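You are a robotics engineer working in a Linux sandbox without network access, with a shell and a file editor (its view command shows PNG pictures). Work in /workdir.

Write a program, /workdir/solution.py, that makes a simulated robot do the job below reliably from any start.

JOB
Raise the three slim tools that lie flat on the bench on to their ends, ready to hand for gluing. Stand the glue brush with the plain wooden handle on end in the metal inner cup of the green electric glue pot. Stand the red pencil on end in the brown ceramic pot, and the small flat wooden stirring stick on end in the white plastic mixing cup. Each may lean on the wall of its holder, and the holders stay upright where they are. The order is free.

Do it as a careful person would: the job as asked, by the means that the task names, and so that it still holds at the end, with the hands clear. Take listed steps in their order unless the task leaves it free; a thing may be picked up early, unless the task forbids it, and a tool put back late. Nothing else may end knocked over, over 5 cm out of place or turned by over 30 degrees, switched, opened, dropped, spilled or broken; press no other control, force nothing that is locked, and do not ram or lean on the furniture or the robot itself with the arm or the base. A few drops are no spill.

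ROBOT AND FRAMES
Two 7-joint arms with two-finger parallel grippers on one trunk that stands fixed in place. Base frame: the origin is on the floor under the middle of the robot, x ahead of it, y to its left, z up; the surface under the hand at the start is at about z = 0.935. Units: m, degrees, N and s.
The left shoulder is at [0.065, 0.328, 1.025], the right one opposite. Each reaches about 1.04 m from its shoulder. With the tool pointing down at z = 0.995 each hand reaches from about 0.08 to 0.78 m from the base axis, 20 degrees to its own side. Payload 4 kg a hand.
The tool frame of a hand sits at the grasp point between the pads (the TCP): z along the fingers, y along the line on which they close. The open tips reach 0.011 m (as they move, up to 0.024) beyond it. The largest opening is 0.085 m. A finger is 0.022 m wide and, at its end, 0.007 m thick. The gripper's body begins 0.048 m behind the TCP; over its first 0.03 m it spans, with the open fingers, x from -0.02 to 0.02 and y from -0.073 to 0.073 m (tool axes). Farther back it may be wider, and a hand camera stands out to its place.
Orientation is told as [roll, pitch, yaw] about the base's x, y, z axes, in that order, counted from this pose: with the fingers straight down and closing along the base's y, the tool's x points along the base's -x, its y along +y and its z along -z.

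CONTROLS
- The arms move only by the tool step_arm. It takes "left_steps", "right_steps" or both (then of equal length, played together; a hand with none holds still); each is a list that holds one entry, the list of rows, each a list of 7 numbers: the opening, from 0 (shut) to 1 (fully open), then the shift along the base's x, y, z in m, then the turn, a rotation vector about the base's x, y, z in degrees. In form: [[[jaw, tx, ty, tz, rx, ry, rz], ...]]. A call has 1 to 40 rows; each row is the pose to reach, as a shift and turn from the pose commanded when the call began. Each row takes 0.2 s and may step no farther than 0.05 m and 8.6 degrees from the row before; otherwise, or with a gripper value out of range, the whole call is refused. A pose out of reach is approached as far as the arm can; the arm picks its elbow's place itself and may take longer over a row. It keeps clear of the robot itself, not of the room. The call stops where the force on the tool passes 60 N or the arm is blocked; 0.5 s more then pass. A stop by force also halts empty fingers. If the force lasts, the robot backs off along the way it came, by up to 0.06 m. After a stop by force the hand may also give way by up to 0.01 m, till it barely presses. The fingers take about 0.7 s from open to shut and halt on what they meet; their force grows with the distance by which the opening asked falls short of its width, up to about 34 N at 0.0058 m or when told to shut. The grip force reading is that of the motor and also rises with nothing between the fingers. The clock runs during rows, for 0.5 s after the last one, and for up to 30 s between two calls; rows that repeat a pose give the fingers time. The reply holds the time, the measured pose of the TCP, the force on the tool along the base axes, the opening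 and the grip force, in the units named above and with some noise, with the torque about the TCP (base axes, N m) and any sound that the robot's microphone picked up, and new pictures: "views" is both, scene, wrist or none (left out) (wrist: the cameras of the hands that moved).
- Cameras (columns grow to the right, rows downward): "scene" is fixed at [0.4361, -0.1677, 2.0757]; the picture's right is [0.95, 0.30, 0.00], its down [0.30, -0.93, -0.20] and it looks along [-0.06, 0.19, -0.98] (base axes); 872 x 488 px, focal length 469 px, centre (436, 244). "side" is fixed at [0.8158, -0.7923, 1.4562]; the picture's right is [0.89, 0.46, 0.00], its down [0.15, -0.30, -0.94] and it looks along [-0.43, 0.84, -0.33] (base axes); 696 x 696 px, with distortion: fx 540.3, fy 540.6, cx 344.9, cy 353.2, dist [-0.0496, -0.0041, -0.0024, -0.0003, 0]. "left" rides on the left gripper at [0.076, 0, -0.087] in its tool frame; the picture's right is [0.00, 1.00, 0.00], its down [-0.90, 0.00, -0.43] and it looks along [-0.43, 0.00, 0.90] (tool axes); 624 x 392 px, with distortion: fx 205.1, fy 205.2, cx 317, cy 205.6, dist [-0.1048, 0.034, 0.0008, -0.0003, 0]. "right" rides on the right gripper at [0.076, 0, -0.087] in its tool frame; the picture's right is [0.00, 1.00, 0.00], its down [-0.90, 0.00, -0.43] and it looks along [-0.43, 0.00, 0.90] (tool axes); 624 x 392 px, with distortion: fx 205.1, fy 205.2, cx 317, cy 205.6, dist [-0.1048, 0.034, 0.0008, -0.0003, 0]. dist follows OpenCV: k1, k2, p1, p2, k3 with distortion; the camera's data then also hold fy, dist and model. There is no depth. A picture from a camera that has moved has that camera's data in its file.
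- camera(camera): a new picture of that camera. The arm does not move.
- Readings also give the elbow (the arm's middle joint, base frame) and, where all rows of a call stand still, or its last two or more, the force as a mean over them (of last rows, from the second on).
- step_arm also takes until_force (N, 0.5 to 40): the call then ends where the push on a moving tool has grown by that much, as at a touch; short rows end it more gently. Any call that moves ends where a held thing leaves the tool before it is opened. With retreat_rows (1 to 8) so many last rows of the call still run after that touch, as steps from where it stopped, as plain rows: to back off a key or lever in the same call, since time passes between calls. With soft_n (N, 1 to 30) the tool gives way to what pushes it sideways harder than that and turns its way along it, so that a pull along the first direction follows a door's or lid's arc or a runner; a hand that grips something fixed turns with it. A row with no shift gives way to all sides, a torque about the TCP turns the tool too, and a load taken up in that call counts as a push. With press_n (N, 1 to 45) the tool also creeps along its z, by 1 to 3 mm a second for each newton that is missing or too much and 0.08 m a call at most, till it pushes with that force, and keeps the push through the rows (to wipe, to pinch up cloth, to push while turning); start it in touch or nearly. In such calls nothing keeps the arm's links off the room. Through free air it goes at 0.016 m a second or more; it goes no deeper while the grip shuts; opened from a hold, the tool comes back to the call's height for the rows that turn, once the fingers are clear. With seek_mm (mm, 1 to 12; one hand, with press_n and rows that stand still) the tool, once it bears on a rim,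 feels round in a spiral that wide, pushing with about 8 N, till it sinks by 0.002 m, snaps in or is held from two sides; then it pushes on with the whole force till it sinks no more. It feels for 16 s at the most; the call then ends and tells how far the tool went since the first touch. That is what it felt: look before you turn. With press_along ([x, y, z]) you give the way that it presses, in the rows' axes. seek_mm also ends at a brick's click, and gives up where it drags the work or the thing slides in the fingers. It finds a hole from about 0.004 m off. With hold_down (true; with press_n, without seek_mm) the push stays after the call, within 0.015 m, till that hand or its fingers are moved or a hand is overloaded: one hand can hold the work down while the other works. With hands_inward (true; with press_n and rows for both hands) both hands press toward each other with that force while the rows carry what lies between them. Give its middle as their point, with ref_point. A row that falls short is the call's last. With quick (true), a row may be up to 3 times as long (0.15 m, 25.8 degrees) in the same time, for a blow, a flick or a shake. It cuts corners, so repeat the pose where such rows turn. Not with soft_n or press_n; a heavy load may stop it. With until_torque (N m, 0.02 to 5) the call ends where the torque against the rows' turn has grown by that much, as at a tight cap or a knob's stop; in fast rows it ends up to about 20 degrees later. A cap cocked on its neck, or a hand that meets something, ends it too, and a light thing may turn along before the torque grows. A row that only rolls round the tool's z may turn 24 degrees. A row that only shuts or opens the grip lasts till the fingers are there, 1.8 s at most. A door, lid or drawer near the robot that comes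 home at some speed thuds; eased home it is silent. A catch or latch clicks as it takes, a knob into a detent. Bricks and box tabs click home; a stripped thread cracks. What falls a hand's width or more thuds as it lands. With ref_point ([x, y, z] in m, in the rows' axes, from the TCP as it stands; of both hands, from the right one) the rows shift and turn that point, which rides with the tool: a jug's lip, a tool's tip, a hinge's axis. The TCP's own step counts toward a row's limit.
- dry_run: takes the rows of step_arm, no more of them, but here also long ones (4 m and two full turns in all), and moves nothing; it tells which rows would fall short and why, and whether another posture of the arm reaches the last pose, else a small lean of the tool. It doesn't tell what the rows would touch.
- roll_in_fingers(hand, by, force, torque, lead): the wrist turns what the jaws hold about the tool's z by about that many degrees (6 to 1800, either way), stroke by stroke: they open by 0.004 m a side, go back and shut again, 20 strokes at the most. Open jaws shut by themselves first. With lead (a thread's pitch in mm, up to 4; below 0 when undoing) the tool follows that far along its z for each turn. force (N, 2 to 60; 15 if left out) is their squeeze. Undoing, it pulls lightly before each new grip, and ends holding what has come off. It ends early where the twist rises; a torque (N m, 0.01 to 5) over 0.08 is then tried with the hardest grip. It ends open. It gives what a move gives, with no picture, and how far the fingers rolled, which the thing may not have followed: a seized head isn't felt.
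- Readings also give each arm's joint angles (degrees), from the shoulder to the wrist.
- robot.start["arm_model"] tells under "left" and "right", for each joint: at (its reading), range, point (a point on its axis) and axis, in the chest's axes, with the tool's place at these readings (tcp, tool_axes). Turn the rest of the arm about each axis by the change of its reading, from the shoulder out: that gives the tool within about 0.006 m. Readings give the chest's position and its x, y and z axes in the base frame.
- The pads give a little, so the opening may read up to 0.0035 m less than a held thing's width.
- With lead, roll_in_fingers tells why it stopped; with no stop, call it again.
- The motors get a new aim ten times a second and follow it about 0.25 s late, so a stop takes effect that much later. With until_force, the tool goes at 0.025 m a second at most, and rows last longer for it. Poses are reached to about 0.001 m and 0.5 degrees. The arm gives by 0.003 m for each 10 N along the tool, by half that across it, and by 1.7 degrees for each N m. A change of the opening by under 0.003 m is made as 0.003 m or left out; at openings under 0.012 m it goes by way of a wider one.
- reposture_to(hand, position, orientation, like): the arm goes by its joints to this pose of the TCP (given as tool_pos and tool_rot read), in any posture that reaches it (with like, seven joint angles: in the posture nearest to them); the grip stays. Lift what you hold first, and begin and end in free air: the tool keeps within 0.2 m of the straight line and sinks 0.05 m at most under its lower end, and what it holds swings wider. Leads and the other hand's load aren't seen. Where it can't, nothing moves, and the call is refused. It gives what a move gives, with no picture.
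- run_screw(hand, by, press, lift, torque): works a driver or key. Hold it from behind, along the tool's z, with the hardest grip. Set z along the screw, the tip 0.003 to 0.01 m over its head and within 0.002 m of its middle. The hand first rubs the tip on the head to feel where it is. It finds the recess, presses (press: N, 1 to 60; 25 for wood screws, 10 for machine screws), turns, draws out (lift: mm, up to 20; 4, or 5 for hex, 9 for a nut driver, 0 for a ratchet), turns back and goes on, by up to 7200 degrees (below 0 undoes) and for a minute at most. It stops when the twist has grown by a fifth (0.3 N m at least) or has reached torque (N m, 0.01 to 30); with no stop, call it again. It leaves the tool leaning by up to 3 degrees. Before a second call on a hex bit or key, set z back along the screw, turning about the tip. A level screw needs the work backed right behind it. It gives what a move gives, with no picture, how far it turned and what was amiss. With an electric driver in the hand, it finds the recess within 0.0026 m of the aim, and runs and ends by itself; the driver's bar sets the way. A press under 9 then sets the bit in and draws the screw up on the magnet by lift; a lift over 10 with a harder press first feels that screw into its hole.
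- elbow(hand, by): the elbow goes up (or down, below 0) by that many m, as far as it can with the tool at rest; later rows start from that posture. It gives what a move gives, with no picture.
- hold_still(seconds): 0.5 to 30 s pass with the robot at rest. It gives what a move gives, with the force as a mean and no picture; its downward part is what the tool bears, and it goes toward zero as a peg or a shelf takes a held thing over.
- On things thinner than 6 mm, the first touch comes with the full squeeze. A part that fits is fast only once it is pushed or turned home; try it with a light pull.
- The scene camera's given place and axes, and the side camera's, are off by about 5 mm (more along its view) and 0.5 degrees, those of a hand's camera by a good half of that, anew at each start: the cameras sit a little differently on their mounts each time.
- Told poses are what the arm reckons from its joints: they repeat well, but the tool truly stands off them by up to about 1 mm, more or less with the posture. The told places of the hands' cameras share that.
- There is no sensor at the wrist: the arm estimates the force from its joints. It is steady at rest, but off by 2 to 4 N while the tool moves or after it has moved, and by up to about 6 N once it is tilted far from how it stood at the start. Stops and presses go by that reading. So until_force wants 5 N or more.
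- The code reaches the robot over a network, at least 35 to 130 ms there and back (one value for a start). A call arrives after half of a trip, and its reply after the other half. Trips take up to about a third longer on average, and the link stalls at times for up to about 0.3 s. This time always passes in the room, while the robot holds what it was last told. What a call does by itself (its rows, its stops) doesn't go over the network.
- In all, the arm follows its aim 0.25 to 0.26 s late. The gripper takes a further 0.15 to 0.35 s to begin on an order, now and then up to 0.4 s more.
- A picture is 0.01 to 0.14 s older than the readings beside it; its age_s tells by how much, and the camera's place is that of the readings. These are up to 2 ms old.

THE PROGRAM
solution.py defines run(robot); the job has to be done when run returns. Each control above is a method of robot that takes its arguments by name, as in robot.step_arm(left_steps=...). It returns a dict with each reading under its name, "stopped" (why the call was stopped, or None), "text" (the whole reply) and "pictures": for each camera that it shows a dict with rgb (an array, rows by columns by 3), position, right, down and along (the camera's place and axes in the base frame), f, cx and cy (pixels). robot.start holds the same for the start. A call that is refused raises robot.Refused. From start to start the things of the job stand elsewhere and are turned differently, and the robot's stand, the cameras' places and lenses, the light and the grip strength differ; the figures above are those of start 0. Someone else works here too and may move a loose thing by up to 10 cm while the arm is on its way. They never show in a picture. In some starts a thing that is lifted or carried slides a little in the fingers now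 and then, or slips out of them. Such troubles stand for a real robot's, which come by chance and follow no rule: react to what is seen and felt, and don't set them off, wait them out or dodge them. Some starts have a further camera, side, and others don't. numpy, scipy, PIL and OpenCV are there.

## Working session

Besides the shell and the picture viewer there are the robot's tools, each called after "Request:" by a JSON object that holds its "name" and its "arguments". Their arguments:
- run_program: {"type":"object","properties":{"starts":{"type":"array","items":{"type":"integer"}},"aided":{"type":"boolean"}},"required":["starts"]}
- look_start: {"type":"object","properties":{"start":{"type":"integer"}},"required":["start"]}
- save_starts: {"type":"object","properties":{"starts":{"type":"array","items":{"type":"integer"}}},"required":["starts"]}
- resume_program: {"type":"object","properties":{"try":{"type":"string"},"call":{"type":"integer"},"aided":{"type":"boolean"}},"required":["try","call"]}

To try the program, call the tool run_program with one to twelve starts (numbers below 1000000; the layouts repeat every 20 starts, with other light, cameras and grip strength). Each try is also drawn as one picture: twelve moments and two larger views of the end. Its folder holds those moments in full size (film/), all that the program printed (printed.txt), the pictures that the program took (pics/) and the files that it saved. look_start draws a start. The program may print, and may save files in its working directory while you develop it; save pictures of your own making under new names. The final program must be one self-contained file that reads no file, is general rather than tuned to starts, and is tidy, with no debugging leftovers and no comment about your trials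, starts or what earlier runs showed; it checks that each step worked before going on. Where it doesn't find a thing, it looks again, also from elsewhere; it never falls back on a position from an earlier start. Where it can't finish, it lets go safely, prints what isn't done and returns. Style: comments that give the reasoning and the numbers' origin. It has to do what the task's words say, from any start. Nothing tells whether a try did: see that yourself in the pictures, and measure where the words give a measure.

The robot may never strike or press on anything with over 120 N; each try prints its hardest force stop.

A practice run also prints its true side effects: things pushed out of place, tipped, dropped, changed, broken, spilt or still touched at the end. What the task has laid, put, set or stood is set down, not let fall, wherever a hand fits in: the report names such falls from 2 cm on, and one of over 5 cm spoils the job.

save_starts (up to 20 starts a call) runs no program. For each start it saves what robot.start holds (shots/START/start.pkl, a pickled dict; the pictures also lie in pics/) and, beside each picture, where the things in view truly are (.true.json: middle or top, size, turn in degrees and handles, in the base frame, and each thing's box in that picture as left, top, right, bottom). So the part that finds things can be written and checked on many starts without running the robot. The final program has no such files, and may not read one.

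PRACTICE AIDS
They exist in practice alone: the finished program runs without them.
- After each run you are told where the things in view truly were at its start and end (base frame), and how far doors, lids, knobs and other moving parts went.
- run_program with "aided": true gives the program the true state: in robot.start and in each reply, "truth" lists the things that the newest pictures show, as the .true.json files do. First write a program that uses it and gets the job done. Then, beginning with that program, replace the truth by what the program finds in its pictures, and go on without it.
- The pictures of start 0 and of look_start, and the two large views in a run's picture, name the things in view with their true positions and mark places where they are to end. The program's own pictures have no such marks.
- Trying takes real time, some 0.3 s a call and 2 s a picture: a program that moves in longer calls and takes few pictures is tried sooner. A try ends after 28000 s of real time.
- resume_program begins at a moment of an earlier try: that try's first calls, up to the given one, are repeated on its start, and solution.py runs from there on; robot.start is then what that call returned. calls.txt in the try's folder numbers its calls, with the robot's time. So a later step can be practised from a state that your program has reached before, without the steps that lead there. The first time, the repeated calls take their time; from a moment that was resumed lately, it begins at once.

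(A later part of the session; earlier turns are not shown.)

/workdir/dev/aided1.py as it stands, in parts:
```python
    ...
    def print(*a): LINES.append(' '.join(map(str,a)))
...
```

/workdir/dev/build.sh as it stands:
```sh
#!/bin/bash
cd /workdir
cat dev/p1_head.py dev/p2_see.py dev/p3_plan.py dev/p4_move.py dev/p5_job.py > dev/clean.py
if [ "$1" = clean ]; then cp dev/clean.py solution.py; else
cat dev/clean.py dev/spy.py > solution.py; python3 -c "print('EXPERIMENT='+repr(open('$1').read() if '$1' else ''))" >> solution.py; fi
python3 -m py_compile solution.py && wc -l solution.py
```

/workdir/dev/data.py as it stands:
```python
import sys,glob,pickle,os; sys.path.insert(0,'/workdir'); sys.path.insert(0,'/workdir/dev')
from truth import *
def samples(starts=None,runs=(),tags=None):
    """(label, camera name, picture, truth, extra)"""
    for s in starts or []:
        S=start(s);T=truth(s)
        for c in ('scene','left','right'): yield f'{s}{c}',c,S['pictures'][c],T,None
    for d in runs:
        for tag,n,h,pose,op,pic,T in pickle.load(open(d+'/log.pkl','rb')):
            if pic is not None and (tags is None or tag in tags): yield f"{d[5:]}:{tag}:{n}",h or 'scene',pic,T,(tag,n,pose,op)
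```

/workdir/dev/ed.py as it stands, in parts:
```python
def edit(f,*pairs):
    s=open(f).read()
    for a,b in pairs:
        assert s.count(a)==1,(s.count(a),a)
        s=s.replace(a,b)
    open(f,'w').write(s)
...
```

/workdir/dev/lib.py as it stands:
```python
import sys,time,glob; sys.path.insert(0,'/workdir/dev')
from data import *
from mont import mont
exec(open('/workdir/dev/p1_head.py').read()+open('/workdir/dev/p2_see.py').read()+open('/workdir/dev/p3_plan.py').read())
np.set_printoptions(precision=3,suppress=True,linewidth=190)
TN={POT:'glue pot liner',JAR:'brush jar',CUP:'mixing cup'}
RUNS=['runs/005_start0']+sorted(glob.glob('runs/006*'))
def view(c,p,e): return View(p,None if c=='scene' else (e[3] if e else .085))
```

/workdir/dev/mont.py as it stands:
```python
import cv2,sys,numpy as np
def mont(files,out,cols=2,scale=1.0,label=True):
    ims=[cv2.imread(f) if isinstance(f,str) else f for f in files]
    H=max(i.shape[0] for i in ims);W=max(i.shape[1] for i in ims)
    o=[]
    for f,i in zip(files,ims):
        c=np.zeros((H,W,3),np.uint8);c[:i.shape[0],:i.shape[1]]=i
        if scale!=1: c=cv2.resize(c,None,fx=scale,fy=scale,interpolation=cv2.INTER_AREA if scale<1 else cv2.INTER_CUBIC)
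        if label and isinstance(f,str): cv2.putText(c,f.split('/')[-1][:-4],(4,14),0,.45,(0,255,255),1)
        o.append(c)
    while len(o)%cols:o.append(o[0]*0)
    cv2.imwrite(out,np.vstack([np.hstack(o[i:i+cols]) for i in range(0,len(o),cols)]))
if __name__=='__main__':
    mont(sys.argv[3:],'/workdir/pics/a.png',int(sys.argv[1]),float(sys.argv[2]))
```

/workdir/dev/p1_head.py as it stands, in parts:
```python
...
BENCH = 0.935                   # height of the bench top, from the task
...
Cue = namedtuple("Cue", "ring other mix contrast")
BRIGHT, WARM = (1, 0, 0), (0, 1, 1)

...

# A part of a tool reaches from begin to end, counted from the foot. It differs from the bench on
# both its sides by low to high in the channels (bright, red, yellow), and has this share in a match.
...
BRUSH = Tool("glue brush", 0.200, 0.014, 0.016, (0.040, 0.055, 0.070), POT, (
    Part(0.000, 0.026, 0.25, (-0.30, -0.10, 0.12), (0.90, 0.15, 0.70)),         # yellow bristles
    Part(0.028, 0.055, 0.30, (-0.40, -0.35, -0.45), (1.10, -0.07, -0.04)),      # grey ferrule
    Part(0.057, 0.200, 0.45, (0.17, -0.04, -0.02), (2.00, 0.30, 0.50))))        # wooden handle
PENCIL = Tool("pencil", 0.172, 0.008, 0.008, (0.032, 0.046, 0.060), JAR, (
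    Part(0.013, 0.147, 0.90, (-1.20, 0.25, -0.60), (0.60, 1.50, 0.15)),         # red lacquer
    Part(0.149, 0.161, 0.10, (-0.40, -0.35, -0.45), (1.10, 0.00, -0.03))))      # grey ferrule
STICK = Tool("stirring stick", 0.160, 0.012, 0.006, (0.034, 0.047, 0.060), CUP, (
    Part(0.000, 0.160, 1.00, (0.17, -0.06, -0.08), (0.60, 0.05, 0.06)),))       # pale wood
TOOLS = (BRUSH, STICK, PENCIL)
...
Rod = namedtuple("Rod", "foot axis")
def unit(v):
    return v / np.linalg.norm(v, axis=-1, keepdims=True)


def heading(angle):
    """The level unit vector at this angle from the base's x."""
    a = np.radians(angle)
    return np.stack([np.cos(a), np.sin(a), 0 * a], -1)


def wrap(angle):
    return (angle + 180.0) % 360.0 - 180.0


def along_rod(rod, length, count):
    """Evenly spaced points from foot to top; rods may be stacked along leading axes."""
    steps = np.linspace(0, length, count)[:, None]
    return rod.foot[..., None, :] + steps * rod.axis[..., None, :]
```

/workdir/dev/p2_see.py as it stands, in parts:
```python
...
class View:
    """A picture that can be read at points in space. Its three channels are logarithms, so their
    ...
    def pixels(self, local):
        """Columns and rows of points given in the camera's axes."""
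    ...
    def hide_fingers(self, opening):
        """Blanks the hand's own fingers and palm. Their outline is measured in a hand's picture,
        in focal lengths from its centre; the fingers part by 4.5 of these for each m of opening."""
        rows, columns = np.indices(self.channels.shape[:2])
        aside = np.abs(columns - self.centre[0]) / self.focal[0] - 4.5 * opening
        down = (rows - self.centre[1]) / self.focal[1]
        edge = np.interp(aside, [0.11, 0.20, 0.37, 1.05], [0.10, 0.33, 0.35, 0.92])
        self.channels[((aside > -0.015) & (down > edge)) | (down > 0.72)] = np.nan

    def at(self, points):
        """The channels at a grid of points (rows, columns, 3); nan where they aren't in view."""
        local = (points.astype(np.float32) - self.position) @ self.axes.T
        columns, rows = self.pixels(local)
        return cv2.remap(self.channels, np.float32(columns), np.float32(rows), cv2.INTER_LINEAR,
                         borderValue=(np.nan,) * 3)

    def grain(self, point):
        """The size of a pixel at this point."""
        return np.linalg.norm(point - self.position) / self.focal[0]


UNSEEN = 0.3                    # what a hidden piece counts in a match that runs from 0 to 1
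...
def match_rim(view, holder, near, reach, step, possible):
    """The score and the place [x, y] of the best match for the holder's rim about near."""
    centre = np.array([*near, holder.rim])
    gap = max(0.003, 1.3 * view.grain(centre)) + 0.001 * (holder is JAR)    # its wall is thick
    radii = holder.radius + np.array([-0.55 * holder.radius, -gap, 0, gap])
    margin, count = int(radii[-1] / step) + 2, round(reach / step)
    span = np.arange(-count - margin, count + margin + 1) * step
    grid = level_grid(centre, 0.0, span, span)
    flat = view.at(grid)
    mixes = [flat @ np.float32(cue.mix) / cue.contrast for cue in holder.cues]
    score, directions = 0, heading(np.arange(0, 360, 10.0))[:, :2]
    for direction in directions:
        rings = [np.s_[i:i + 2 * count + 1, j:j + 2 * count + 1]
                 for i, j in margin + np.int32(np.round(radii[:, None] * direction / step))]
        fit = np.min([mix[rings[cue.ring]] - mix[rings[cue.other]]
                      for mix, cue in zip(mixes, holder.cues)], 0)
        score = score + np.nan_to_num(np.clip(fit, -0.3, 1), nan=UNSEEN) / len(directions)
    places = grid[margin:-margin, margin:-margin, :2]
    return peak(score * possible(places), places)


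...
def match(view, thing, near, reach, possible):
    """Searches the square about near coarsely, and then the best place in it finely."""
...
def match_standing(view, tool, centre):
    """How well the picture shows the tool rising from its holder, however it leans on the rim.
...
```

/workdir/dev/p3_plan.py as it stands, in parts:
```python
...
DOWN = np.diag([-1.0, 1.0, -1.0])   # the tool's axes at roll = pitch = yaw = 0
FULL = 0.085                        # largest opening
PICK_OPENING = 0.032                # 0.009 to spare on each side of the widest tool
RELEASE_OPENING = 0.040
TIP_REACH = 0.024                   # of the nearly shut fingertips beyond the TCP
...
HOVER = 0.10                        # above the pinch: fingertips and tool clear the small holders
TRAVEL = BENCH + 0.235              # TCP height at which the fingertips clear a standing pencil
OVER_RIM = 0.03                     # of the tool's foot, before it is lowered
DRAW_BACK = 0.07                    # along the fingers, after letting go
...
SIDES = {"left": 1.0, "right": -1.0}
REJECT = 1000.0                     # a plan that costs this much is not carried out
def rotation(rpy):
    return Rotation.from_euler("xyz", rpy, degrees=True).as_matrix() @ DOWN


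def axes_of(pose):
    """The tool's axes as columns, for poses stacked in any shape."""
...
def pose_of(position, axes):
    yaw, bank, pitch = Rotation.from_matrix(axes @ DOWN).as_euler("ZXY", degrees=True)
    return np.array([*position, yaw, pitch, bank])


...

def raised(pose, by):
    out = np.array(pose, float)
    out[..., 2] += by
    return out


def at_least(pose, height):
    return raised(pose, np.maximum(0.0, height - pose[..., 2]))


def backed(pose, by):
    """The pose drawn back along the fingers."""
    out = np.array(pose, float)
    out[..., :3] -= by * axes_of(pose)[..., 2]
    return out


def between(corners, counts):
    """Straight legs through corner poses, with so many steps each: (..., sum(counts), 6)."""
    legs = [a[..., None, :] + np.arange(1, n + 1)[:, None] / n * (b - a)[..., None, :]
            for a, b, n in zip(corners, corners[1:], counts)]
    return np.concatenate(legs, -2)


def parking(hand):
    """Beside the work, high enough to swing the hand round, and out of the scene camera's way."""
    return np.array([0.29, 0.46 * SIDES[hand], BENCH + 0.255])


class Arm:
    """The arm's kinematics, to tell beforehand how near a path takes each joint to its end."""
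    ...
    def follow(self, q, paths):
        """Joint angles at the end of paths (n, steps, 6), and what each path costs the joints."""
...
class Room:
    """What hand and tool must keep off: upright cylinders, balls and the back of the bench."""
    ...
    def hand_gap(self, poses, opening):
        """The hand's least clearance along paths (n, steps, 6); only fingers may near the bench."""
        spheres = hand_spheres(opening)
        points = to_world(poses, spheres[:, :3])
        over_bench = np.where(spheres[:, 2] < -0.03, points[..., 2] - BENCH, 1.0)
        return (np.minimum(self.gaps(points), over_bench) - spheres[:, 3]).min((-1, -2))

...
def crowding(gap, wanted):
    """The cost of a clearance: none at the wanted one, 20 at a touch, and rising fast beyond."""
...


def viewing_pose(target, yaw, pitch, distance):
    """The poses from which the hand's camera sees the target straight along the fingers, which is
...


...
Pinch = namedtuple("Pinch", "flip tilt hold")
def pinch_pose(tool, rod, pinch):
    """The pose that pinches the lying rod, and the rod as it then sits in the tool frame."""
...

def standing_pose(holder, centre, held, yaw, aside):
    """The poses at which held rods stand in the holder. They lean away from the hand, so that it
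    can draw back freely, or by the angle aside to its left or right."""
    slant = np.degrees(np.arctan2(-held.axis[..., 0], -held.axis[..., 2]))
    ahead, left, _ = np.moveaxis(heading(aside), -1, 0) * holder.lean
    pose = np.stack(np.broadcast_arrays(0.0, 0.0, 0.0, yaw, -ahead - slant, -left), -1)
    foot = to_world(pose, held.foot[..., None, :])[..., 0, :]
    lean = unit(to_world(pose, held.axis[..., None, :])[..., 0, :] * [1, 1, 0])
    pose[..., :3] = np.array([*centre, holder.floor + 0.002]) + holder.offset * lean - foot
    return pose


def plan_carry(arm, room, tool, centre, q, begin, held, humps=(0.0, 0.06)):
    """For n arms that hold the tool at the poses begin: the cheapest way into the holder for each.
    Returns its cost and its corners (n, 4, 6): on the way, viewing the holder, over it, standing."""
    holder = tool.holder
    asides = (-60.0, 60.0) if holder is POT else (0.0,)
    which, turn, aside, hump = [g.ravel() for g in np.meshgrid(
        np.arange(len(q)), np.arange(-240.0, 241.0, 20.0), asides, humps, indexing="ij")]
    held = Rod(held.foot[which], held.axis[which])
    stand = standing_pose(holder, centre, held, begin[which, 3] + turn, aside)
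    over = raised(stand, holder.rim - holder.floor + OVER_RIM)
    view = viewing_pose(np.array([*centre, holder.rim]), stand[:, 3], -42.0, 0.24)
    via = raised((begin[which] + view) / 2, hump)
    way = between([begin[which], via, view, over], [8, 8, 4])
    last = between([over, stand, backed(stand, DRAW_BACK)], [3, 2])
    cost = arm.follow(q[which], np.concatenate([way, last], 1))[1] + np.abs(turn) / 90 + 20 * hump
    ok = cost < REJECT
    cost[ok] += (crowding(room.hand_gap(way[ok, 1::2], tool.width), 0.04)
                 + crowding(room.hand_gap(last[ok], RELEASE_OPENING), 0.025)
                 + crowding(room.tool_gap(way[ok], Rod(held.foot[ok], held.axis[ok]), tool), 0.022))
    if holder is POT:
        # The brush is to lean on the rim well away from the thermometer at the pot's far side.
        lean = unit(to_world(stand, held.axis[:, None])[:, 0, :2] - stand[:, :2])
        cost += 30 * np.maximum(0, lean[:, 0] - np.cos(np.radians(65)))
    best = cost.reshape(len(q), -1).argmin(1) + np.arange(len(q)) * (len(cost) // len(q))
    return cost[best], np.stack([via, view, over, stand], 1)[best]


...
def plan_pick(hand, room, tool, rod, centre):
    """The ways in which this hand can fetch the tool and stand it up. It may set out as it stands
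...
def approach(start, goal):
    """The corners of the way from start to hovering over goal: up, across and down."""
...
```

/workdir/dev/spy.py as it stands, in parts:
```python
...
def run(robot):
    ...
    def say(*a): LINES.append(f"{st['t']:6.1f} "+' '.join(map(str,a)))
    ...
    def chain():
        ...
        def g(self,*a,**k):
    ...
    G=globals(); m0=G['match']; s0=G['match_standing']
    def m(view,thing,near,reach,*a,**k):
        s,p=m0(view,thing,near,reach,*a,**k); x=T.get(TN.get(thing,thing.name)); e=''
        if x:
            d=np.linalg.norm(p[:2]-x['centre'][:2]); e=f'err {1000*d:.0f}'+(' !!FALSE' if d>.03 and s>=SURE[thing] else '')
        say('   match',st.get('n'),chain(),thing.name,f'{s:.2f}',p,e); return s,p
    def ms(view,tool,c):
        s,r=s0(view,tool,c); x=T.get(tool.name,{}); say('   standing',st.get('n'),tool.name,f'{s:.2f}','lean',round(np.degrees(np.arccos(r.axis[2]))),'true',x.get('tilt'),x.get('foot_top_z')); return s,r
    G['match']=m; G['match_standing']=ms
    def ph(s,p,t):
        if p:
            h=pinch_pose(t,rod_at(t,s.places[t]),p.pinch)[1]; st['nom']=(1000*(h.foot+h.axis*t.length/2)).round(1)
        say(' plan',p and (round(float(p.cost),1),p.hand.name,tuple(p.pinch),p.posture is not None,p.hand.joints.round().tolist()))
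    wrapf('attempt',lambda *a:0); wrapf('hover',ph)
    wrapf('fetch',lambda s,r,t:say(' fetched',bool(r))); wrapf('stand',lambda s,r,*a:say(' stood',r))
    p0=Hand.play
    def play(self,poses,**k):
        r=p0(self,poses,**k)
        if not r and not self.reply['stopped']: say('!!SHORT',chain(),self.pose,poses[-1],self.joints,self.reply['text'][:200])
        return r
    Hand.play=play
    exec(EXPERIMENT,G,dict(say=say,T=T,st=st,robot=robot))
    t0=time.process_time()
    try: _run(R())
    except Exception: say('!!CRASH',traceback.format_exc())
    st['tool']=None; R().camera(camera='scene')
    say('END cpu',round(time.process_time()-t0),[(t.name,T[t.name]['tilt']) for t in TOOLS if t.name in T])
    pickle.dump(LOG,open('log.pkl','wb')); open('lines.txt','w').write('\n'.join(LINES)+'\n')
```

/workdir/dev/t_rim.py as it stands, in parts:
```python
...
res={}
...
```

View /workdir/pics/a.png

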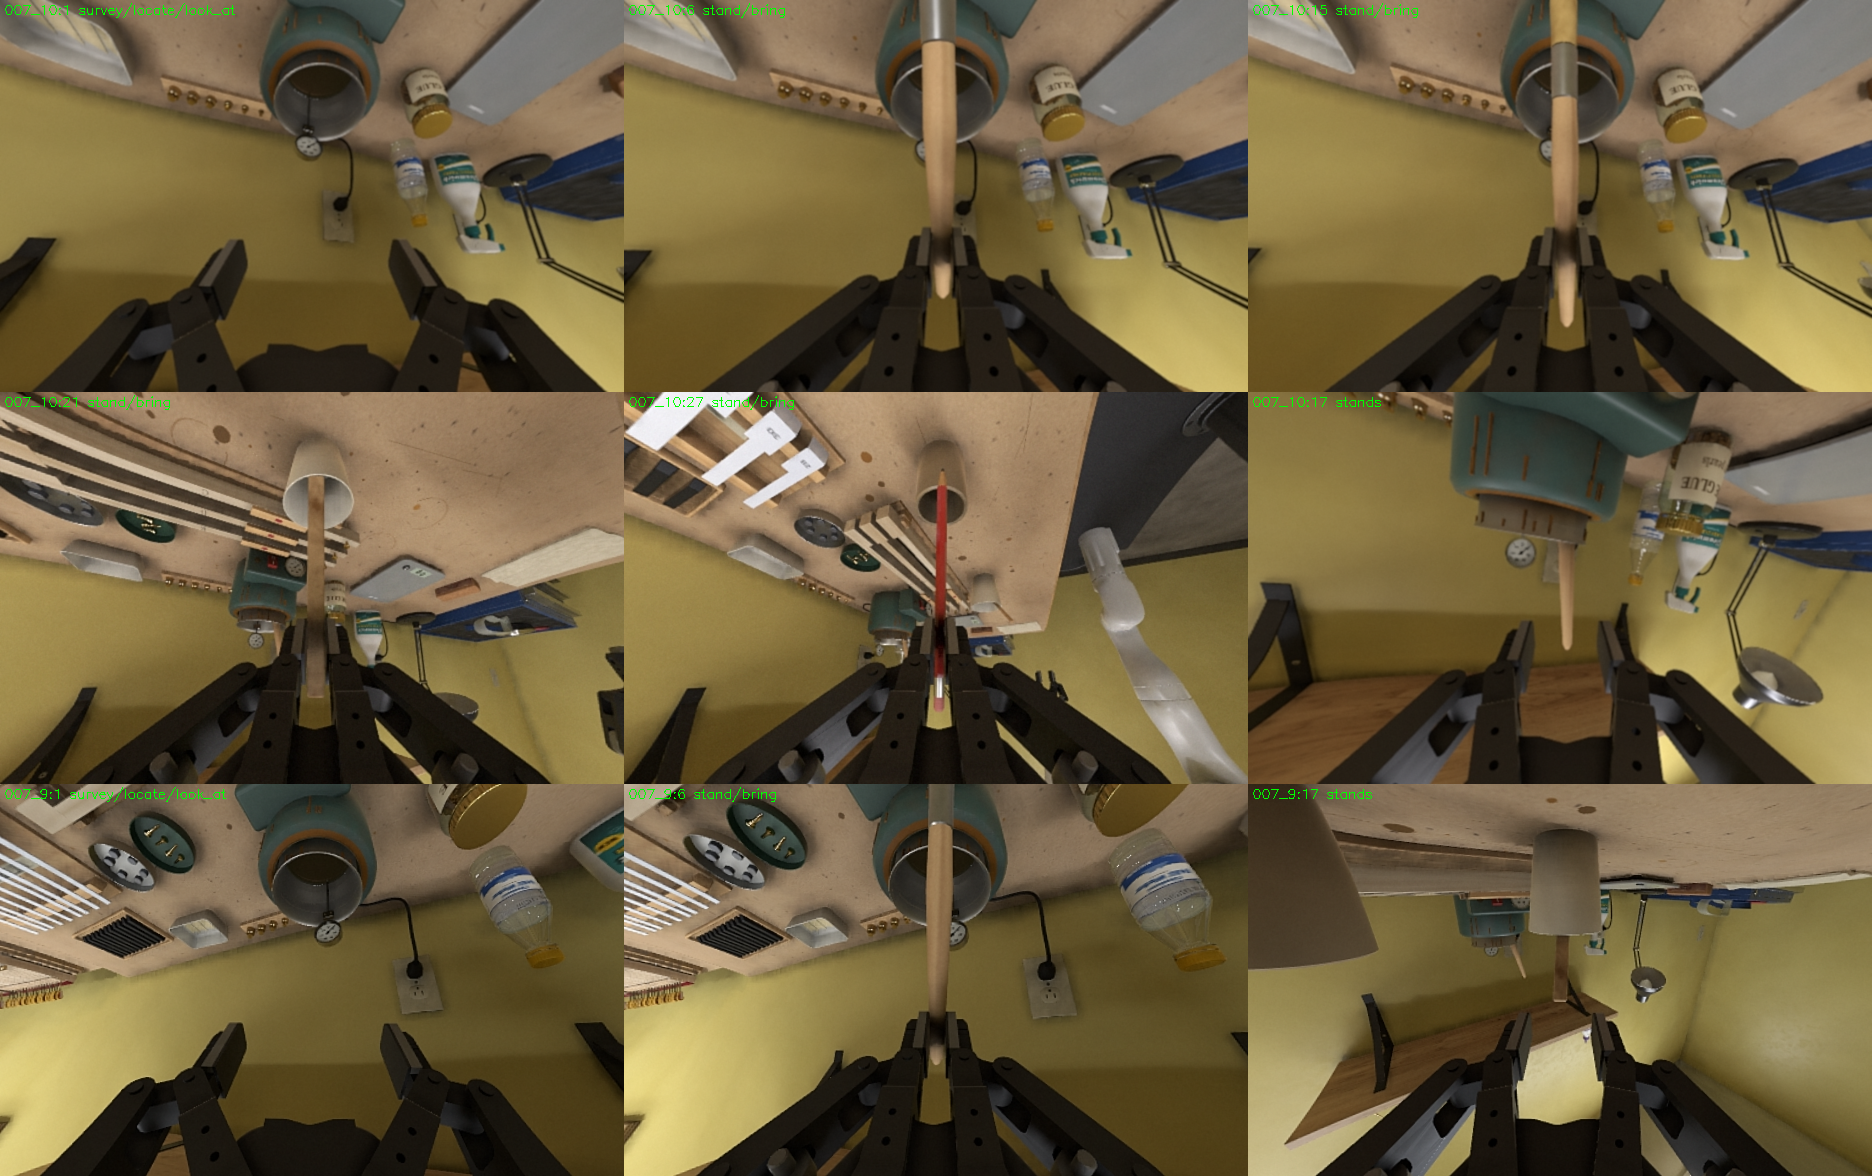

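```bash
cd /workdir; python3 - <<'E'
import sys; sys.path.insert(0,'/workdir/dev')
from ed import *
f='/workdir/dev/p1_head.py'
between(f,'BRIGHT, WARM','# A part of a tool','''BRIGHT, WARM, METAL = (1, 0, 0), (0, 1, 1), (1, -1, -1)

# radius and rim: of the mouth. floor: height of the inside floor. A tool is let go with its foot
# off the axis by offset, close to the wall, and leaning on toward it by lean, so that it all but
# touches the rim. So steep, its foot doesn't slide away, as it would from the middle.
Holder = namedtuple("Holder", "name radius rim floor lean offset cues")
POT = Holder("glue pot", 0.053, BENCH + 0.150, BENCH + 0.0535, 8.5, 0.029,      # a thin bright ring
             (Cue(2, 1, METAL, 0.20), Cue(2, 3, METAL, 0.20)))
JAR = Holder("brown pot", 0.028, BENCH + 0.085, BENCH + 0.005, 5.7, 0.012,      # a dark disc
             (Cue(2, 1, BRIGHT, 0.55), Cue(2, 0, BRIGHT, 0.55)))
CUP = Holder("mixing cup", 0.038, BENCH + 0.085, BENCH + 0.005, 8.5, 0.020,     # grey, bright rim
             (Cue(3, 1, WARM, 0.15), Cue(2, 3, METAL, 0.20), Cue(2, 0, BRIGHT, 0.10)))

''')
f='/workdir/dev/p2_see.py'
edit(f,('''        self.channels[((aside > -0.015) & (down > edge)) | (down > 0.72)] = np.nan
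''','''        self.channels[((aside > -0.015) & (down > edge)) | (down > 0.72)] = np.nan

    def without_held(self, tool):
        """Blanks the band down the middle of the picture that a held tool covers, 0.09 away."""
        columns = np.arange(self.channels.shape[1])
        self.channels[:, np.abs(columns - self.centre[0]) < 3 + self.focal[0] * tool.width / 2 / 0.09] = np.nan
        return self
'''),
('''    score, directions = 0, heading(np.arange(0, 360, 10.0))[:, :2]
    for direction in directions:''','''    total, seen, directions = 0, 0, heading(np.arange(0, 360, 10.0))[:, :2]
    for direction in directions:'''),
('''        score = score + np.nan_to_num(np.clip(fit, -0.3, 1), nan=UNSEEN) / len(directions)
''','''        total, seen = total + np.nan_to_num(np.clip(fit, -0.3, 1)), seen + ~np.isnan(fit)
    score = total / np.maximum(seen, 0.7 * len(directions))     # a part of the rim may be hidden
'''),
('''    def grain(self, point):''','''    def error(self, point):
        """How far off a place at a known height may be: the camera's place and aim are off by
        about 1.5 % of its distance, and a slanting view draws that out over the bench."""
        sight = self.position - point
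        return 0.015 * np.linalg.norm(sight) / max(unit(sight)[2], 0.1) ** 2

    def grain(self, point):'''))
f='/workdir/dev/p3_plan.py'
edit(f,('''def standing_pose(holder, centre, held, yaw, aside):''','''def standing_pose(holder, centre, held, yaw, aside, offset):'''),
('''+ holder.offset * lean - foot''','''+ offset * lean - foot'''),
('''    stand = standing_pose(holder, centre, held, begin[which, 3] + turn, aside)
    over = raised(stand, holder.rim - holder.floor + OVER_RIM)
''','''    stand, over = (standing_pose(holder, centre, held, begin[which, 3] + turn, aside, offset)
                   for offset in (holder.offset, 0.0))      # the foot enters by the mouth's middle
    over = raised(over, holder.rim - holder.floor + OVER_RIM)
'''))
E
cat > dev/p4_move.py <<'E'
# ---------------------------------------------------------------------------------------------
# Moving
# ---------------------------------------------------------------------------------------------
class Setback(Exception):
    """A step didn't work. The hands make safe, and the next attempt begins with a new look."""


class Hand:
    """One arm and its gripper: turns paths into rows and keeps the latest readings."""

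    def __init__(self, robot, name):
        self.robot, self.name, self.arm = robot, name, Arm(robot.start, name)
        self.jaw = FULL
        self.note(robot.start)
        self.aim = self.pose        # the pose last commanded; its yaw runs on beyond half a turn
        self.trail = []             # the poses passed since the last pinch

    def note(self, reply):
        self.stopped = reply.get("stopped")
        self.pose = pose_of(reply[self.name + "_tool_pos"], rotation(reply[self.name + "_tool_rot"]))
        self.joints = np.array(reply[self.name + "_joint angles"])
        self.opening = reply[self.name + "_opening"]

    def holding(self):
        return self.jaw == 0 and self.opening > 0.003       # empty fingers read 0

    def play(self, poses, **options):
        """Runs the poses as rows, which count from the pose last commanded. True on arrival."""
        for first in range(0, len(poses), 40):
            part = poses[first:first + 40]
            turns = Rotation.from_matrix(axes_of(part) @ axes_of(self.aim).T).as_rotvec(degrees=True)
            rows = np.c_[np.full(len(part), self.jaw / FULL), part[:, :3] - self.aim[:3], turns]
            self.note(self.robot.step_arm(**{self.name + "_steps": [rows.tolist()]}, **options))
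            # How far the hand is from each row, with 0.002 m counted for a degree.
            turned = Rotation.from_matrix(axes_of(part) @ axes_of(self.pose).T).magnitude()
            off = np.maximum(np.linalg.norm(part[:, :3] - self.pose[:3], axis=1), np.degrees(turned) / 500)
            if self.stopped or off[-1] > 0.006:
                self.aim = with_yaw_near(self.pose, part[off.argmin()])
                self.trail += [*part[:off.argmin()], self.aim]
                return False
            self.aim = part[-1]
            self.trail += list(part)
        return True

    def move(self, corners, pace=1.0, **options):
        """Along straight legs through the corners, easing in and out. True on arrival."""
        poses = np.vstack([self.aim, *corners])
        step = np.diff(poses, axis=0)
        # A row may be 0.05 and 8.6 degrees long; this stays a fifth below that.
        effort = np.maximum(np.linalg.norm(step[:, :3], axis=1) / 0.04,
                            (np.hypot(step[:, 3], step[:, 4]) + np.abs(step[:, 5])) / 7.0) / pace
        done = np.r_[0, np.cumsum(effort + 1e-9)]
        count = int(np.ceil(done[-1])) + 2
        speed = np.minimum(1, (np.minimum(np.arange(count), np.arange(count)[::-1]) + 1) / 3)
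        at = np.cumsum(speed) / speed.sum() * done[-1]
        return self.play(np.stack([np.interp(at, done, column) for column in poses.T], 1), **options)

    def go(self, corners, pace=1.0):
        """A move through free air, which has to arrive."""
        if not self.move(corners, pace):
            raise Setback(f"the {self.name} hand didn't arrive ({self.stopped or 'out of reach'})")

    def grip(self, opening):
        """The fingers take up to 0.75 s to begin and 0.7 s to move: 5 rows and the pause after."""
        self.jaw = opening
        self.play(np.tile(self.aim, (5, 1)))

    def reposture(self, q):
        pose = self.arm.pose(q)
        angles = Rotation.from_matrix(axes_of(pose) @ DOWN).as_euler("xyz", degrees=True)
        try:
            self.note(self.robot.reposture_to(hand=self.name, position=pose[:3].tolist(),
                                              orientation=angles.tolist(), like=q.tolist()))
        except self.robot.Refused:
            return False
        self.aim = with_yaw_near(self.pose, pose)
        return not self.stopped

    def look(self):
        return View(self.robot.camera(camera=self.name)["pictures"][self.name], self.opening)

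    def turns(self):
        """Yaws to choose among: a full turn and a little more about the present one."""
        return self.aim[3] + np.arange(-200.0, 201.0, 20.0)

    def travel(self, room, goals, extra=0.0):
        """Up to the height of free travel, and on to the one of the goals that suits best."""
        start = np.tile(self.aim, (len(goals), 1))
        above = at_least(start, TRAVEL)
        way = between([start, above, goals], [3, 20])
        cost = (self.arm.follow(np.tile(self.joints, (len(goals), 1)), way)[1] + extra
                + crowding(room.hand_gap(way[:, 2:], self.jaw), 0.03)
                + np.abs(goals[:, 3] - start[:, 3]) / 90)
        return cost.min() < REJECT and self.move([above[0], goals[cost.argmin()]])

    def park(self, room):
        if np.linalg.norm(self.pose[:3] - parking(self.name)) < 0.02:
            return
        if not self.travel(room, np.array([[*parking(self.name), yaw, 0, 0] for yaw in self.turns()])):
            # No straight way there: by the joints then, from high enough for their wider swing.
            self.move([at_least(self.aim, TRAVEL + 0.06)])
            nearest = np.abs(self.arm.postures - self.joints).max(1).argsort()
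            if not any(self.reposture(q) for q in self.arm.postures[nearest]):
                raise Setback(f"the {self.name} hand can't get out of the way")

    def make_safe(self):
        """Lays a held tool down again where it was picked up, and draws the hand up from there."""
        if self.holding():
            pinch, way = self.trail[0], self.trail[:0:-1]
            if self.move([pose for pose in way if pose[2] > pinch[2] + 0.02], 0.7):
                self.move([pinch], 0.1, until_force=8)
            if self.holding() and self.pose[2] > pinch[2] + 0.02:
                return          # better kept in the hand than let fall
        if self.jaw == 0:
            self.grip(PICK_OPENING)
        self.move([at_least(self.aim, BENCH + HOVER + TIP_REACH)], 0.5)


E
python3 - <<'E'
import sys; sys.path.insert(0,'/workdir/dev')
from ed import *
edit('/workdir/dev/p3_plan.py',('''def raised(pose, by):''','''def with_yaw_near(pose, other):
    return np.array([*pose[:3], other[3] + wrap(pose[3] - other[3]), *pose[4:]])


def raised(pose, by):'''))
edit('/workdir/dev/p4_move.py',('''[rows.tolist()]}, **options))''','''[rows.tolist()]},
                                          views="none", **options))'''))
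E
cat > dev/p5_job.py <<'E'
# ---------------------------------------------------------------------------------------------
# The job
# ---------------------------------------------------------------------------------------------
HOLDERS = (POT, CUP, JAR)
# The least score of a match that is believed; other things on the bench stay below it.
SURE = {POT: 0.50, CUP: 0.55, JAR: 0.72, BRUSH: 0.62, STICK: 0.68, PENCIL: 0.62}
# Where to look for a thing that isn't found: all over the part of the bench that the hands reach.
FRONT = [(0.36, y) for y in (0.2, -0.05, -0.3)] + [(0.27, y) for y in (-0.4, -0.15, 0.1, 0.35)]
BACK = [(0.62, y) for y in (0.15, 0.4, -0.1, -0.35)]
ROUGH = 0.01                    # a place with a larger error wants a closer look
TRIES = 6                       # for each tool


def rod_at(tool, place):
    axis = heading(place[2])
    return Rod(np.array([*place[:2], BENCH + tool.thick / 2]) - axis * tool.length / 2, axis)


class Job:
    def __init__(self, robot):
        self.robot = robot
        self.hands = [Hand(robot, name) for name in SIDES]
        self.places = {}        # [x, y] of the holders, [x, y, angle] of the tools that lie
        self.errors = {}        # how far off each of these may be
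        self.standing = set()

    def room(self, without=None):
        room = Room(self.places.get(POT))
        for thing, place in self.places.items():
            if isinstance(thing, Holder):
                room.posts.append([*place, thing.radius, thing.rim])
            elif thing is not without:
                points = along_rod(rod_at(thing, place), thing.length, 12)
                room.balls += [[*point, thing.width / 2] for point in points]
        for tool in self.standing:
            # However it has settled, it leans out over the rim by no more than this.
            if tool.holder in self.places:
                room.posts.append([*self.places[tool.holder], tool.holder.radius + 0.03,
                                   tool.holder.floor + tool.length])
        return room

    # ----- finding things -----

    def possible(self, thing):
        """Tells for places whether the thing can be there: that rules out its look-alikes."""
        back = self.room().clutter if POT in self.places else 0.6

        def test(places):
            x = places[..., 0]
            if thing is POT:
                return x > 0.4
            ok = (x > 0.14) & (x < back + 0.01 * (thing is not STICK) - 0.005)
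            if thing is STICK and BRUSH in self.places:     # its handle is of the same wood
                brush = rod_at(BRUSH, self.places[BRUSH])
                off = places - brush.foot[:2]
                along = np.clip(off @ brush.axis[:2], 0, BRUSH.length)
                ok &= np.linalg.norm(off - along[..., None] * brush.axis[:2], axis=-1) > 0.013
            return ok
        return test

    def find(self, view, thing, near, reach):
        """Notes where the view shows the thing, unless a better view has shown it there too."""
        score, place = match(view, thing, near[:2], reach, self.possible(thing))
        if score < SURE[thing]:
            return False
        error = view.error(np.array([*place[:2], thing.rim if thing in HOLDERS else BENCH]))
        if thing in self.places:
            old, old_error = self.places[thing], self.errors[thing]
            if error > 2 * old_error and np.linalg.norm(place[:2] - old[:2]) < error + old_error:
                return True
            if thing in (STICK, PENCIL):    # either end may go down: keep calling the same one foot
                place[2] = old[2] + wrap(2 * (place[2] - old[2])) / 2
        self.places[thing], self.errors[thing] = place, error
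        return True

    def loose(self):
        return HOLDERS + tuple(tool for tool in TOOLS if tool not in self.standing)

    def overview(self, things):
        view = View(self.robot.camera(camera="scene")["pictures"]["scene"])
        return [thing for thing in things
                if self.find(view, thing, (0.75, 0.0) if thing is POT else (0.36, -0.04), 0.46)]

    def scan(self, view, spot):
        """Brings the things about the spot up to date, and returns those that the view shows."""
        found = []
        for thing in self.loose():
            # A thing may have been moved by up to 0.1 from where it was known to be.
            near, reach = (self.places[thing][:2], 0.13) if thing in self.places else (spot, 0.2)
            if np.linalg.norm(np.subtract(near, spot[:2])) < 0.25 and self.find(view, thing, near, reach):
                found.append(thing)
        return found

    def make_way(self, hand=None):
        for other in self.hands:
            if other is not hand:
                other.park(self.room())

    def look_at(self, spot, height):
        """The view of a hand's camera that looks down on the spot, as steeply as room allows."""
        for hand in self.hands[::1 if spot[1] > -0.05 else -1]:
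            self.make_way(hand)
            yaw, pitch = (g.ravel() for g in np.meshgrid(hand.turns(), (0.0, -20.0, -40.0)))
            goals = viewing_pose(np.array([*spot[:2], height]), yaw, pitch, 0.27)
            hand.jaw = FULL
            if hand.travel(self.room(), goals, -pitch / 10):
                break
        return hand.look()

    def locate(self, thing):
        """Has a hand's camera look where the thing is thought to be, and then everywhere."""
        spots = BACK + FRONT if thing is POT else FRONT
        if thing in self.places:
            spots = [self.places[thing][:2]] + spots
        for spot in spots:
            if thing in self.scan(self.look_at(spot, POT.rim if thing is POT else CUP.rim), spot):
                return True
            self.places.pop(thing, None)
        return False

    def survey(self, tool):
        """Finds the tool and, exactly, all holders: one is its goal, the others are in the way."""
        self.make_way()
        self.overview(self.loose())
        for holder in HOLDERS:
            if holder not in self.places or self.errors[holder] > ROUGH:
                self.locate(holder)
        if tool.holder not in self.places:
            raise Setback(f"the {tool.holder.name} isn't found")
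        if tool not in self.places and not self.locate(tool):
            raise Setback("it isn't found")

    # ----- fetching a tool -----

    def hover(self, tool):
        """Brings a hand over the tool by the best plan that it can set out on."""
        room, rod = self.room(tool), rod_at(tool, self.places[tool])
        plans = [plan for hand in self.hands
                 for plan in plan_pick(hand, room, tool, rod, self.places[tool.holder])]
        plans.sort(key=lambda plan: plan.cost)
        while plans:
            plan = plans[0]
            hand = plan.hand
            self.make_way(hand)
            if plan.posture is not None:
                hand.park(room)
                if not hand.reposture(plan.posture):
                    plans = [p for p in plans if p.hand is not hand or p.posture is not None
                             and np.abs(p.posture - plan.posture).max() > 1]
                    continue
            hand.jaw = FULL
            hand.go(approach(hand.aim, plan.pose)[1:])
            return hand, plan.pinch
        raise Setback("no hand can reach it")

    def fetch(self, tool):
        """Pinches the tool and lifts it. Returns the hand, and the rod as it is held."""
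        def aim():
            pose, held = pinch_pose(tool, rod_at(tool, self.places[tool]), pinch)
            way = between([raised(pose, HOVER), pose], [6])
            return with_yaw_near(pose, hand.aim), held, self.room(tool).hand_gap(way, PICK_OPENING)

        def look():
            if tool not in self.scan(hand.look(), self.places[tool][:2]):
                del self.places[tool]
                raise Setback("it isn't where it was seen")

        for _ in range(4):
            hand, pinch = self.hover(tool)
            planned = aim()[2]
            look()
            pose, held, gap = aim()
            if (np.linalg.norm(pose[:2] - hand.aim[:2]) > 0.035 or abs(pose[3] - hand.aim[3]) > 10
                    or gap < min(planned - 0.002, 0.008)):
                continue        # things lie otherwise than the plan had them

            # A last look from just above it, for it may have been moved while the hand came down.
            hand.jaw, before = PICK_OPENING, self.places[tool]
            hand.go([raised(pose, HOVER), raised(pose, 0.02)], 0.5)
            if (self.find(hand.look(), tool, before, 0.06)
                    and np.linalg.norm(self.places[tool][:2] - before[:2]) < 0.008):
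                pose, held, _ = aim()
                hand.move([raised(pose, 0.012), pose], 0.1, until_force=8)
                if hand.pose[2] < pose[2] + 0.003:      # else a finger has come down on something
                    hand.trail = [hand.aim]
                    hand.grip(0.0)
                    if abs(hand.opening - tool.width) < 0.004:
                        del self.places[tool]
                        hand.go([raised(pose, HOVER)], 0.6)
                        return hand, held
                    hand.grip(PICK_OPENING)
            hand.go([raised(pose, HOVER)], 0.6)
            hand.grip(FULL)
            look()
        raise Setback("it can't be gripped")

    # ----- standing it up -----

    def bring(self, hand, tool, held):
        """Carries the tool to where the hand's camera sees the holder, till that is where the plan
        has it. Returns the poses over the holder and standing in it."""
        holder = tool.holder
        for _ in range(3):
            centre = self.places[holder]
            cost, corners = plan_carry(hand.arm, self.room(), tool, centre, hand.joints[None],
                                       hand.aim[None], Rod(held.foot[None], held.axis[None]))
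            via, view, over, stand = corners[0]
            if cost[0] >= REJECT or not hand.holding():
                break
            hand.go([via, view])
            if not self.find(hand.look().without_held(tool), holder, centre, 0.13):
                self.overview([holder])
                continue
            shift = np.r_[self.places[holder] - centre, 0, 0, 0, 0]
            if np.linalg.norm(shift) < 0.015:
                return over + shift, stand + shift
        raise Setback(f"it can't be brought to the {holder.name}")

    def stand(self, hand, tool, held):
        """Lowers the tool into its holder and lets go."""
        for _ in range(2):
            over, stand = self.bring(hand, tool, held)
            hand.go([over, raised(over, -OVER_RIM / 2)])
            hand.move([stand], 0.12, until_force=7)
            if not hand.holding():
                raise Setback("it slipped out")
            self.overview([tool.holder])
            if hand.pose[2] < stand[2] + 0.025 and self.errors[tool.holder] < ROUGH:
                self.release(hand, tool, held)
                return
            hand.go([over], 0.5)
        raise Setback(f"it doesn't go into the {tool.holder.name}")

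    def release(self, hand, tool, held):
        hand.grip(RELEASE_OPENING)
        self.standing.add(tool)
        hand.go([backed(hand.aim, DRAW_BACK)], 0.5)

    def stands(self, tool, hand):
        centre = self.places[tool.holder]
        if match_standing(hand.look(), tool, centre)[0] > 0.7:
            return True
        return match_standing(self.look_at(centre, tool.holder.rim), tool, centre)[0] > 0.7

    def attempt(self, tool):
        try:
            self.survey(tool)
            hand, held = self.fetch(tool)
            self.stand(hand, tool, held)
            self.stands(tool, hand)
        except Setback as setback:
            print(f"The {tool.name}: {setback}.")
            for hand in self.hands:
                hand.make_safe()

    def run(self):
        for tool in TOOLS:
            for _ in range(TRIES):
                if tool not in self.standing:
                    self.attempt(tool)
        self.make_way()
        for tool in TOOLS:
            if tool not in self.standing:
                print(f"Not done: the {tool.name} does not stand in the {tool.holder.name}.")


def run(robot):
    Job(robot).run()
E
python3 - <<'E'
import sys; sys.path.insert(0,'/workdir/dev')
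from ed import *
edit('/workdir/dev/spy.py',
('''        if p:
            h=pinch_pose(t,rod_at(t,s.places[t]),p.pinch)[1]; st['nom']=(1000*(h.foot+h.axis*t.length/2)).round(1)
        say(' plan',p and (round(float(p.cost),1),p.hand.name,tuple(p.pinch),p.posture is not None,p.hand.joints.round().tolist()))''',
'''        h=pinch_pose(t,rod_at(t,s.places[t]),p[1])[1]; st['nom']=(1000*(h.foot+h.axis*t.length/2)).round(1)
        say(' plan',t.name,p[0].name,tuple(p[1]),p[0].joints.round().tolist())'''),
('''say(' fetched',bool(r)))''','''say(' fetched'))'''),
('''if not r and not self.reply['stopped']: say('!!SHORT',chain(),self.pose,poses[-1],self.joints,self.reply['text'][:200])''','''if not r and not self.stopped: say('!!SHORT',chain(),self.pose,poses[-1],self.joints)'''),
('''    G['match']=m;''','''    G['print']=lambda *a:say('!!PRINT',*a)
    G['match']=m;'''),
("s,p=m0(view,thing,near,reach,*a,**k);","s,p=m0(view,thing,near,reach,*a,**k); st.setdefault('M',[]).append((st.get('n'),thing.name,np.array(near),reach,s,p.copy()));"),
("pickle.dump(LOG,","pickle.dump(st['M'],open('matches.pkl','wb')); pickle.dump(LOG,"))
E
cat > /tmp/v.py <<'E'
exec(open('dev/lib.py').read())
al=lambda p:True
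for d in glob.glob('runs/007*'):
  for i,(tag,n,h,pose,op,pic,T) in enumerate(pickle.load(open(d+'/log.pkl','rb'))):
    if h and ('bring' in tag or 'locate' in tag):
        v=View(pic,op)
        if 'bring' in tag: v.without_held([t for t in TOOLS if t.name==n][0])
        o=[]
        for H in TN:
            c=np.array(T[TN[H]]['centre'][:2])
            if np.linalg.norm(c-pose[:2])<.15: s,p=match(v,H,c+.03,.13,al); o.append(f'{H.name} {s:.2f} {1000*np.linalg.norm(p-c):.0f}')
        print(d,i,tag,o)
E
python3 /tmp/v.py; dev/build.sh
```

```text
runs/007_start9 1 survey/locate/look_at ['glue pot 0.73 4']
runs/007_start9 2 survey/locate/look_at ['mixing cup 1.00 3']
runs/007_start9 3 survey/locate/look_at ['brown pot 0.96 3']
runs/007_start9 6 stand/bring ['glue pot 0.80 5']
runs/007_start9 15 stand/bring ['mixing cup 0.34 85']
runs/007_start9 21 stand/bring ['brown pot 0.45 140']
runs/007_start10 1 survey/locate/look_at ['glue pot 0.61 1']
runs/007_start10 2 survey/locate/look_at ['mixing cup 1.00 1']
runs/007_start10 3 survey/locate/look_at ['brown pot 1.00 3']
runs/007_start10 6 stand/bring ['glue pot 0.60 1']
runs/007_start10 8 stand/bring ['glue pot 0.57 2']
runs/007_start10 10 stand/bring ['glue pot 0.59 2']
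runs/007_start10 15 stand/bring ['glue pot 0.58 2']
runs/007_start10 21 stand/bring ['mixing cup 0.19 93']
runs/007_start10 27 stand/bring ['brown pot 0.53 173']
1042 solution.py
```

```bash
cd /workdir; cat > /tmp/v.py <<'E'
exec(open('dev/lib.py').read())
al=lambda p:True; L=[]
for d,i in (('007_start9',1),('007_start10',1),('007_start10',15)):
    tag,n,h,pose,op,pic,T=pickle.load(open('runs/'+d+'/log.pkl','rb'))[i]
    v=View(pic,op); c=np.array(T[TN[POT]]['centre'][:2]); s,p=match(v,POT,c,.02,al)
    A=heading(np.arange(0,360,2.)); rs=np.arange(.04,.066,.0005)
    f=np.nan_to_num(v.at(np.array([*p,POT.rim])+rs[:,None,None]*A)); Lm,R,Y=np.moveaxis(f,-1,0); G=Lm-(R-Y)/3
    im=np.uint8(np.clip(1.6*(np.exp(np.dstack([G-Y,G,G+R]))-8),0,255)); im=cv2.resize(im,None,fx=5,fy=4,interpolation=cv2.INTER_NEAREST)
    for r in (.050,.053,.056): y=int((r-.04)/.0005*4)+2; im[y,::8]=(0,255,0)
    L.append(im)
mont(L,'pics/a.png',1,1)
E
python3 /tmp/v.py
```

```text
(no output)
```

View /workdir/pics/a.png

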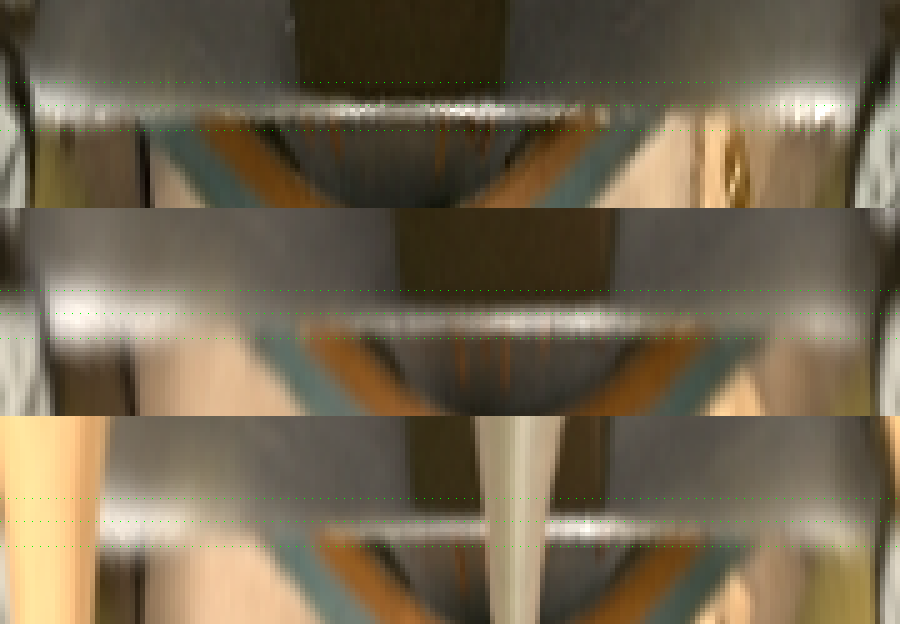

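```bash
cd /workdir; python3 - <<'E'
import sys; sys.path.insert(0,'/workdir/dev')
from ed import *
edit('/workdir/dev/p1_head.py',('(0, 1, 1), (1, -1, -1)','(0, 1, 1), (1, -2, -2)'),
('''0.053, BENCH + 0.150, BENCH + 0.0535, 8.5, 0.029,      #''','''0.0535, BENCH + 0.150, BENCH + 0.0535, 8.5, 0.029,     #'''),
('''(Cue(2, 1, METAL, 0.20), Cue(2, 3, METAL, 0.20)))''','''(Cue(2, 3, METAL, 0.20), Cue(2, 1, BRIGHT, 0.15)))'''),
('Cue(2, 3, METAL, 0.20), Cue(2, 0, BRIGHT, 0.10)','Cue(2, 3, METAL, 0.30), Cue(2, 0, BRIGHT, 0.10)'))
f='/workdir/dev/p2_see.py'
between(f,'    def without_held','    def at(','''    def hide(self, tool, rod):
        """Blanks a tool that is in the way, with a few pixels to spare."""
        mask = np.zeros(self.channels.shape[:2], np.uint8)
        for point in along_rod(rod, tool.length, 80):
            local = self.axes @ (point - self.position)
            size = 2.5 + self.focal[0] * tool.width / 2 / local[2]
            cv2.circle(mask, np.int32(np.round(self.pixels(local))).tolist(), round(size), 1, -1)
        self.channels[mask > 0] = np.nan
        return self

''')
edit(f,('''        fit = np.min([mix[rings[cue.ring]] - mix[rings[cue.other]]
                      for mix, cue in zip(mixes, holder.cues)], 0)
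        total, seen = total + np.nan_to_num(np.clip(fit, -0.3, 1)), seen + ~np.isnan(fit)
    score = total / np.maximum(seen, 0.7 * len(directions))''','''        fits = [mix[rings[cue.ring]] - mix[rings[cue.other]] for mix, cue in zip(mixes, holder.cues)]
        shown = ~np.isnan(fits[0])
        total = total + np.where(shown, np.clip(np.fmin.reduce(fits), -0.3, 1), 0)
        seen = seen + shown
    score = total / np.maximum(seen, 0.65 * len(directions))'''))
edit('/workdir/dev/p3_plan.py',('''def with_yaw_near(''','''def placed(pose, held):
    """Where a rod that is held so in the tool frame is when the hand is at the pose."""
    return Rod(pose[:3] + axes_of(pose) @ held.foot, axes_of(pose) @ held.axis)


def with_yaw_near('''))
edit('/workdir/dev/p5_job.py',('hand.look().without_held(tool), holder','hand.look().hide(tool, placed(hand.pose, held)), holder'))
E
cat > /tmp/v.py <<'E'
exec(open('dev/lib.py').read())
al=lambda p:True
for d in glob.glob('runs/007*'):
  for i,(tag,n,h,pose,op,pic,T) in enumerate(pickle.load(open(d+'/log.pkl','rb'))):
    if h and ('bring' in tag or 'locate' in tag):
        v=View(pic,op)
        if 'bring' in tag:
            t=[t for t in TOOLS if t.name==n][0]; c=(np.array(T[n]['centre'])-pose[:3])@axes_of(pose)
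            best=min([pinch_pose(t,Rod(np.zeros(3),heading(0.)),Pinch(0,a,b))[1] for a in (0,15,30) for b in t.holds],key=lambda r:np.linalg.norm(r.foot+r.axis*t.length/2-c))
            v.hide(t,placed(pose,best))
        o=[]
        for H in TN:
            c=np.array(T[TN[H]]['centre'][:2])
            if np.linalg.norm(c-pose[:2])<.15: s,p=match(v,H,c+.03,.13,al); o.append(f'{H.name} {s:.2f} {1000*np.linalg.norm(p-c):.0f}')
        print(d,i,tag,o)
E
python3 /tmp/v.py; sed -i 's/find_holder(v,h,\(.*\)); dt/match(v,h,\1,lambda p:True); dt/' dev/t_rim.py; python3 dev/t_rim.py | grep -A3 True; dev/build.sh
```

```text
runs/007_start9 1 survey/locate/look_at ['glue pot 0.78 4']
runs/007_start9 2 survey/locate/look_at ['mixing cup 1.00 3']
runs/007_start9 3 survey/locate/look_at ['brown pot 0.96 3']
runs/007_start9 6 stand/bring ['glue pot 0.64 4']
runs/007_start9 15 stand/bring ['mixing cup 0.83 4']
runs/007_start9 21 stand/bring ['brown pot 0.95 5']
runs/007_start10 1 survey/locate/look_at ['glue pot 0.75 2']
runs/007_start10 2 survey/locate/look_at ['mixing cup 1.00 1']
runs/007_start10 3 survey/locate/look_at ['brown pot 1.00 3']
runs/007_start10 6 stand/bring ['glue pot 0.61 2']
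runs/007_start10 8 stand/bring ['glue pot 0.57 2']
runs/007_start10 10 stand/bring ['glue pot 0.58 2']
runs/007_start10 15 stand/bring ['glue pot 0.66 2']
runs/007_start10 21 stand/bring ['mixing cup 0.76 2']
runs/007_start10 27 stand/bring ['brown pot 0.94 2']
('glue pot liner', True) 44 t 0.04
  good 44 score [0.453 0.642 0.846 0.911] err [ 8.273 13.782 21.31 ]
  false top []
  missed []
('brush jar', True) 44 t 0.07
  good 44 score [0.859 0.999 1.    1.   ] err [ 7.001 14.247 18.636]
  false top []
  missed []
('mixing cup', True) 44 t 0.09
  good 44 score [0.653 0.846 0.952 0.995] err [ 6.515 15.05  19.945]
  false top []
  missed []
1052 solution.py
```

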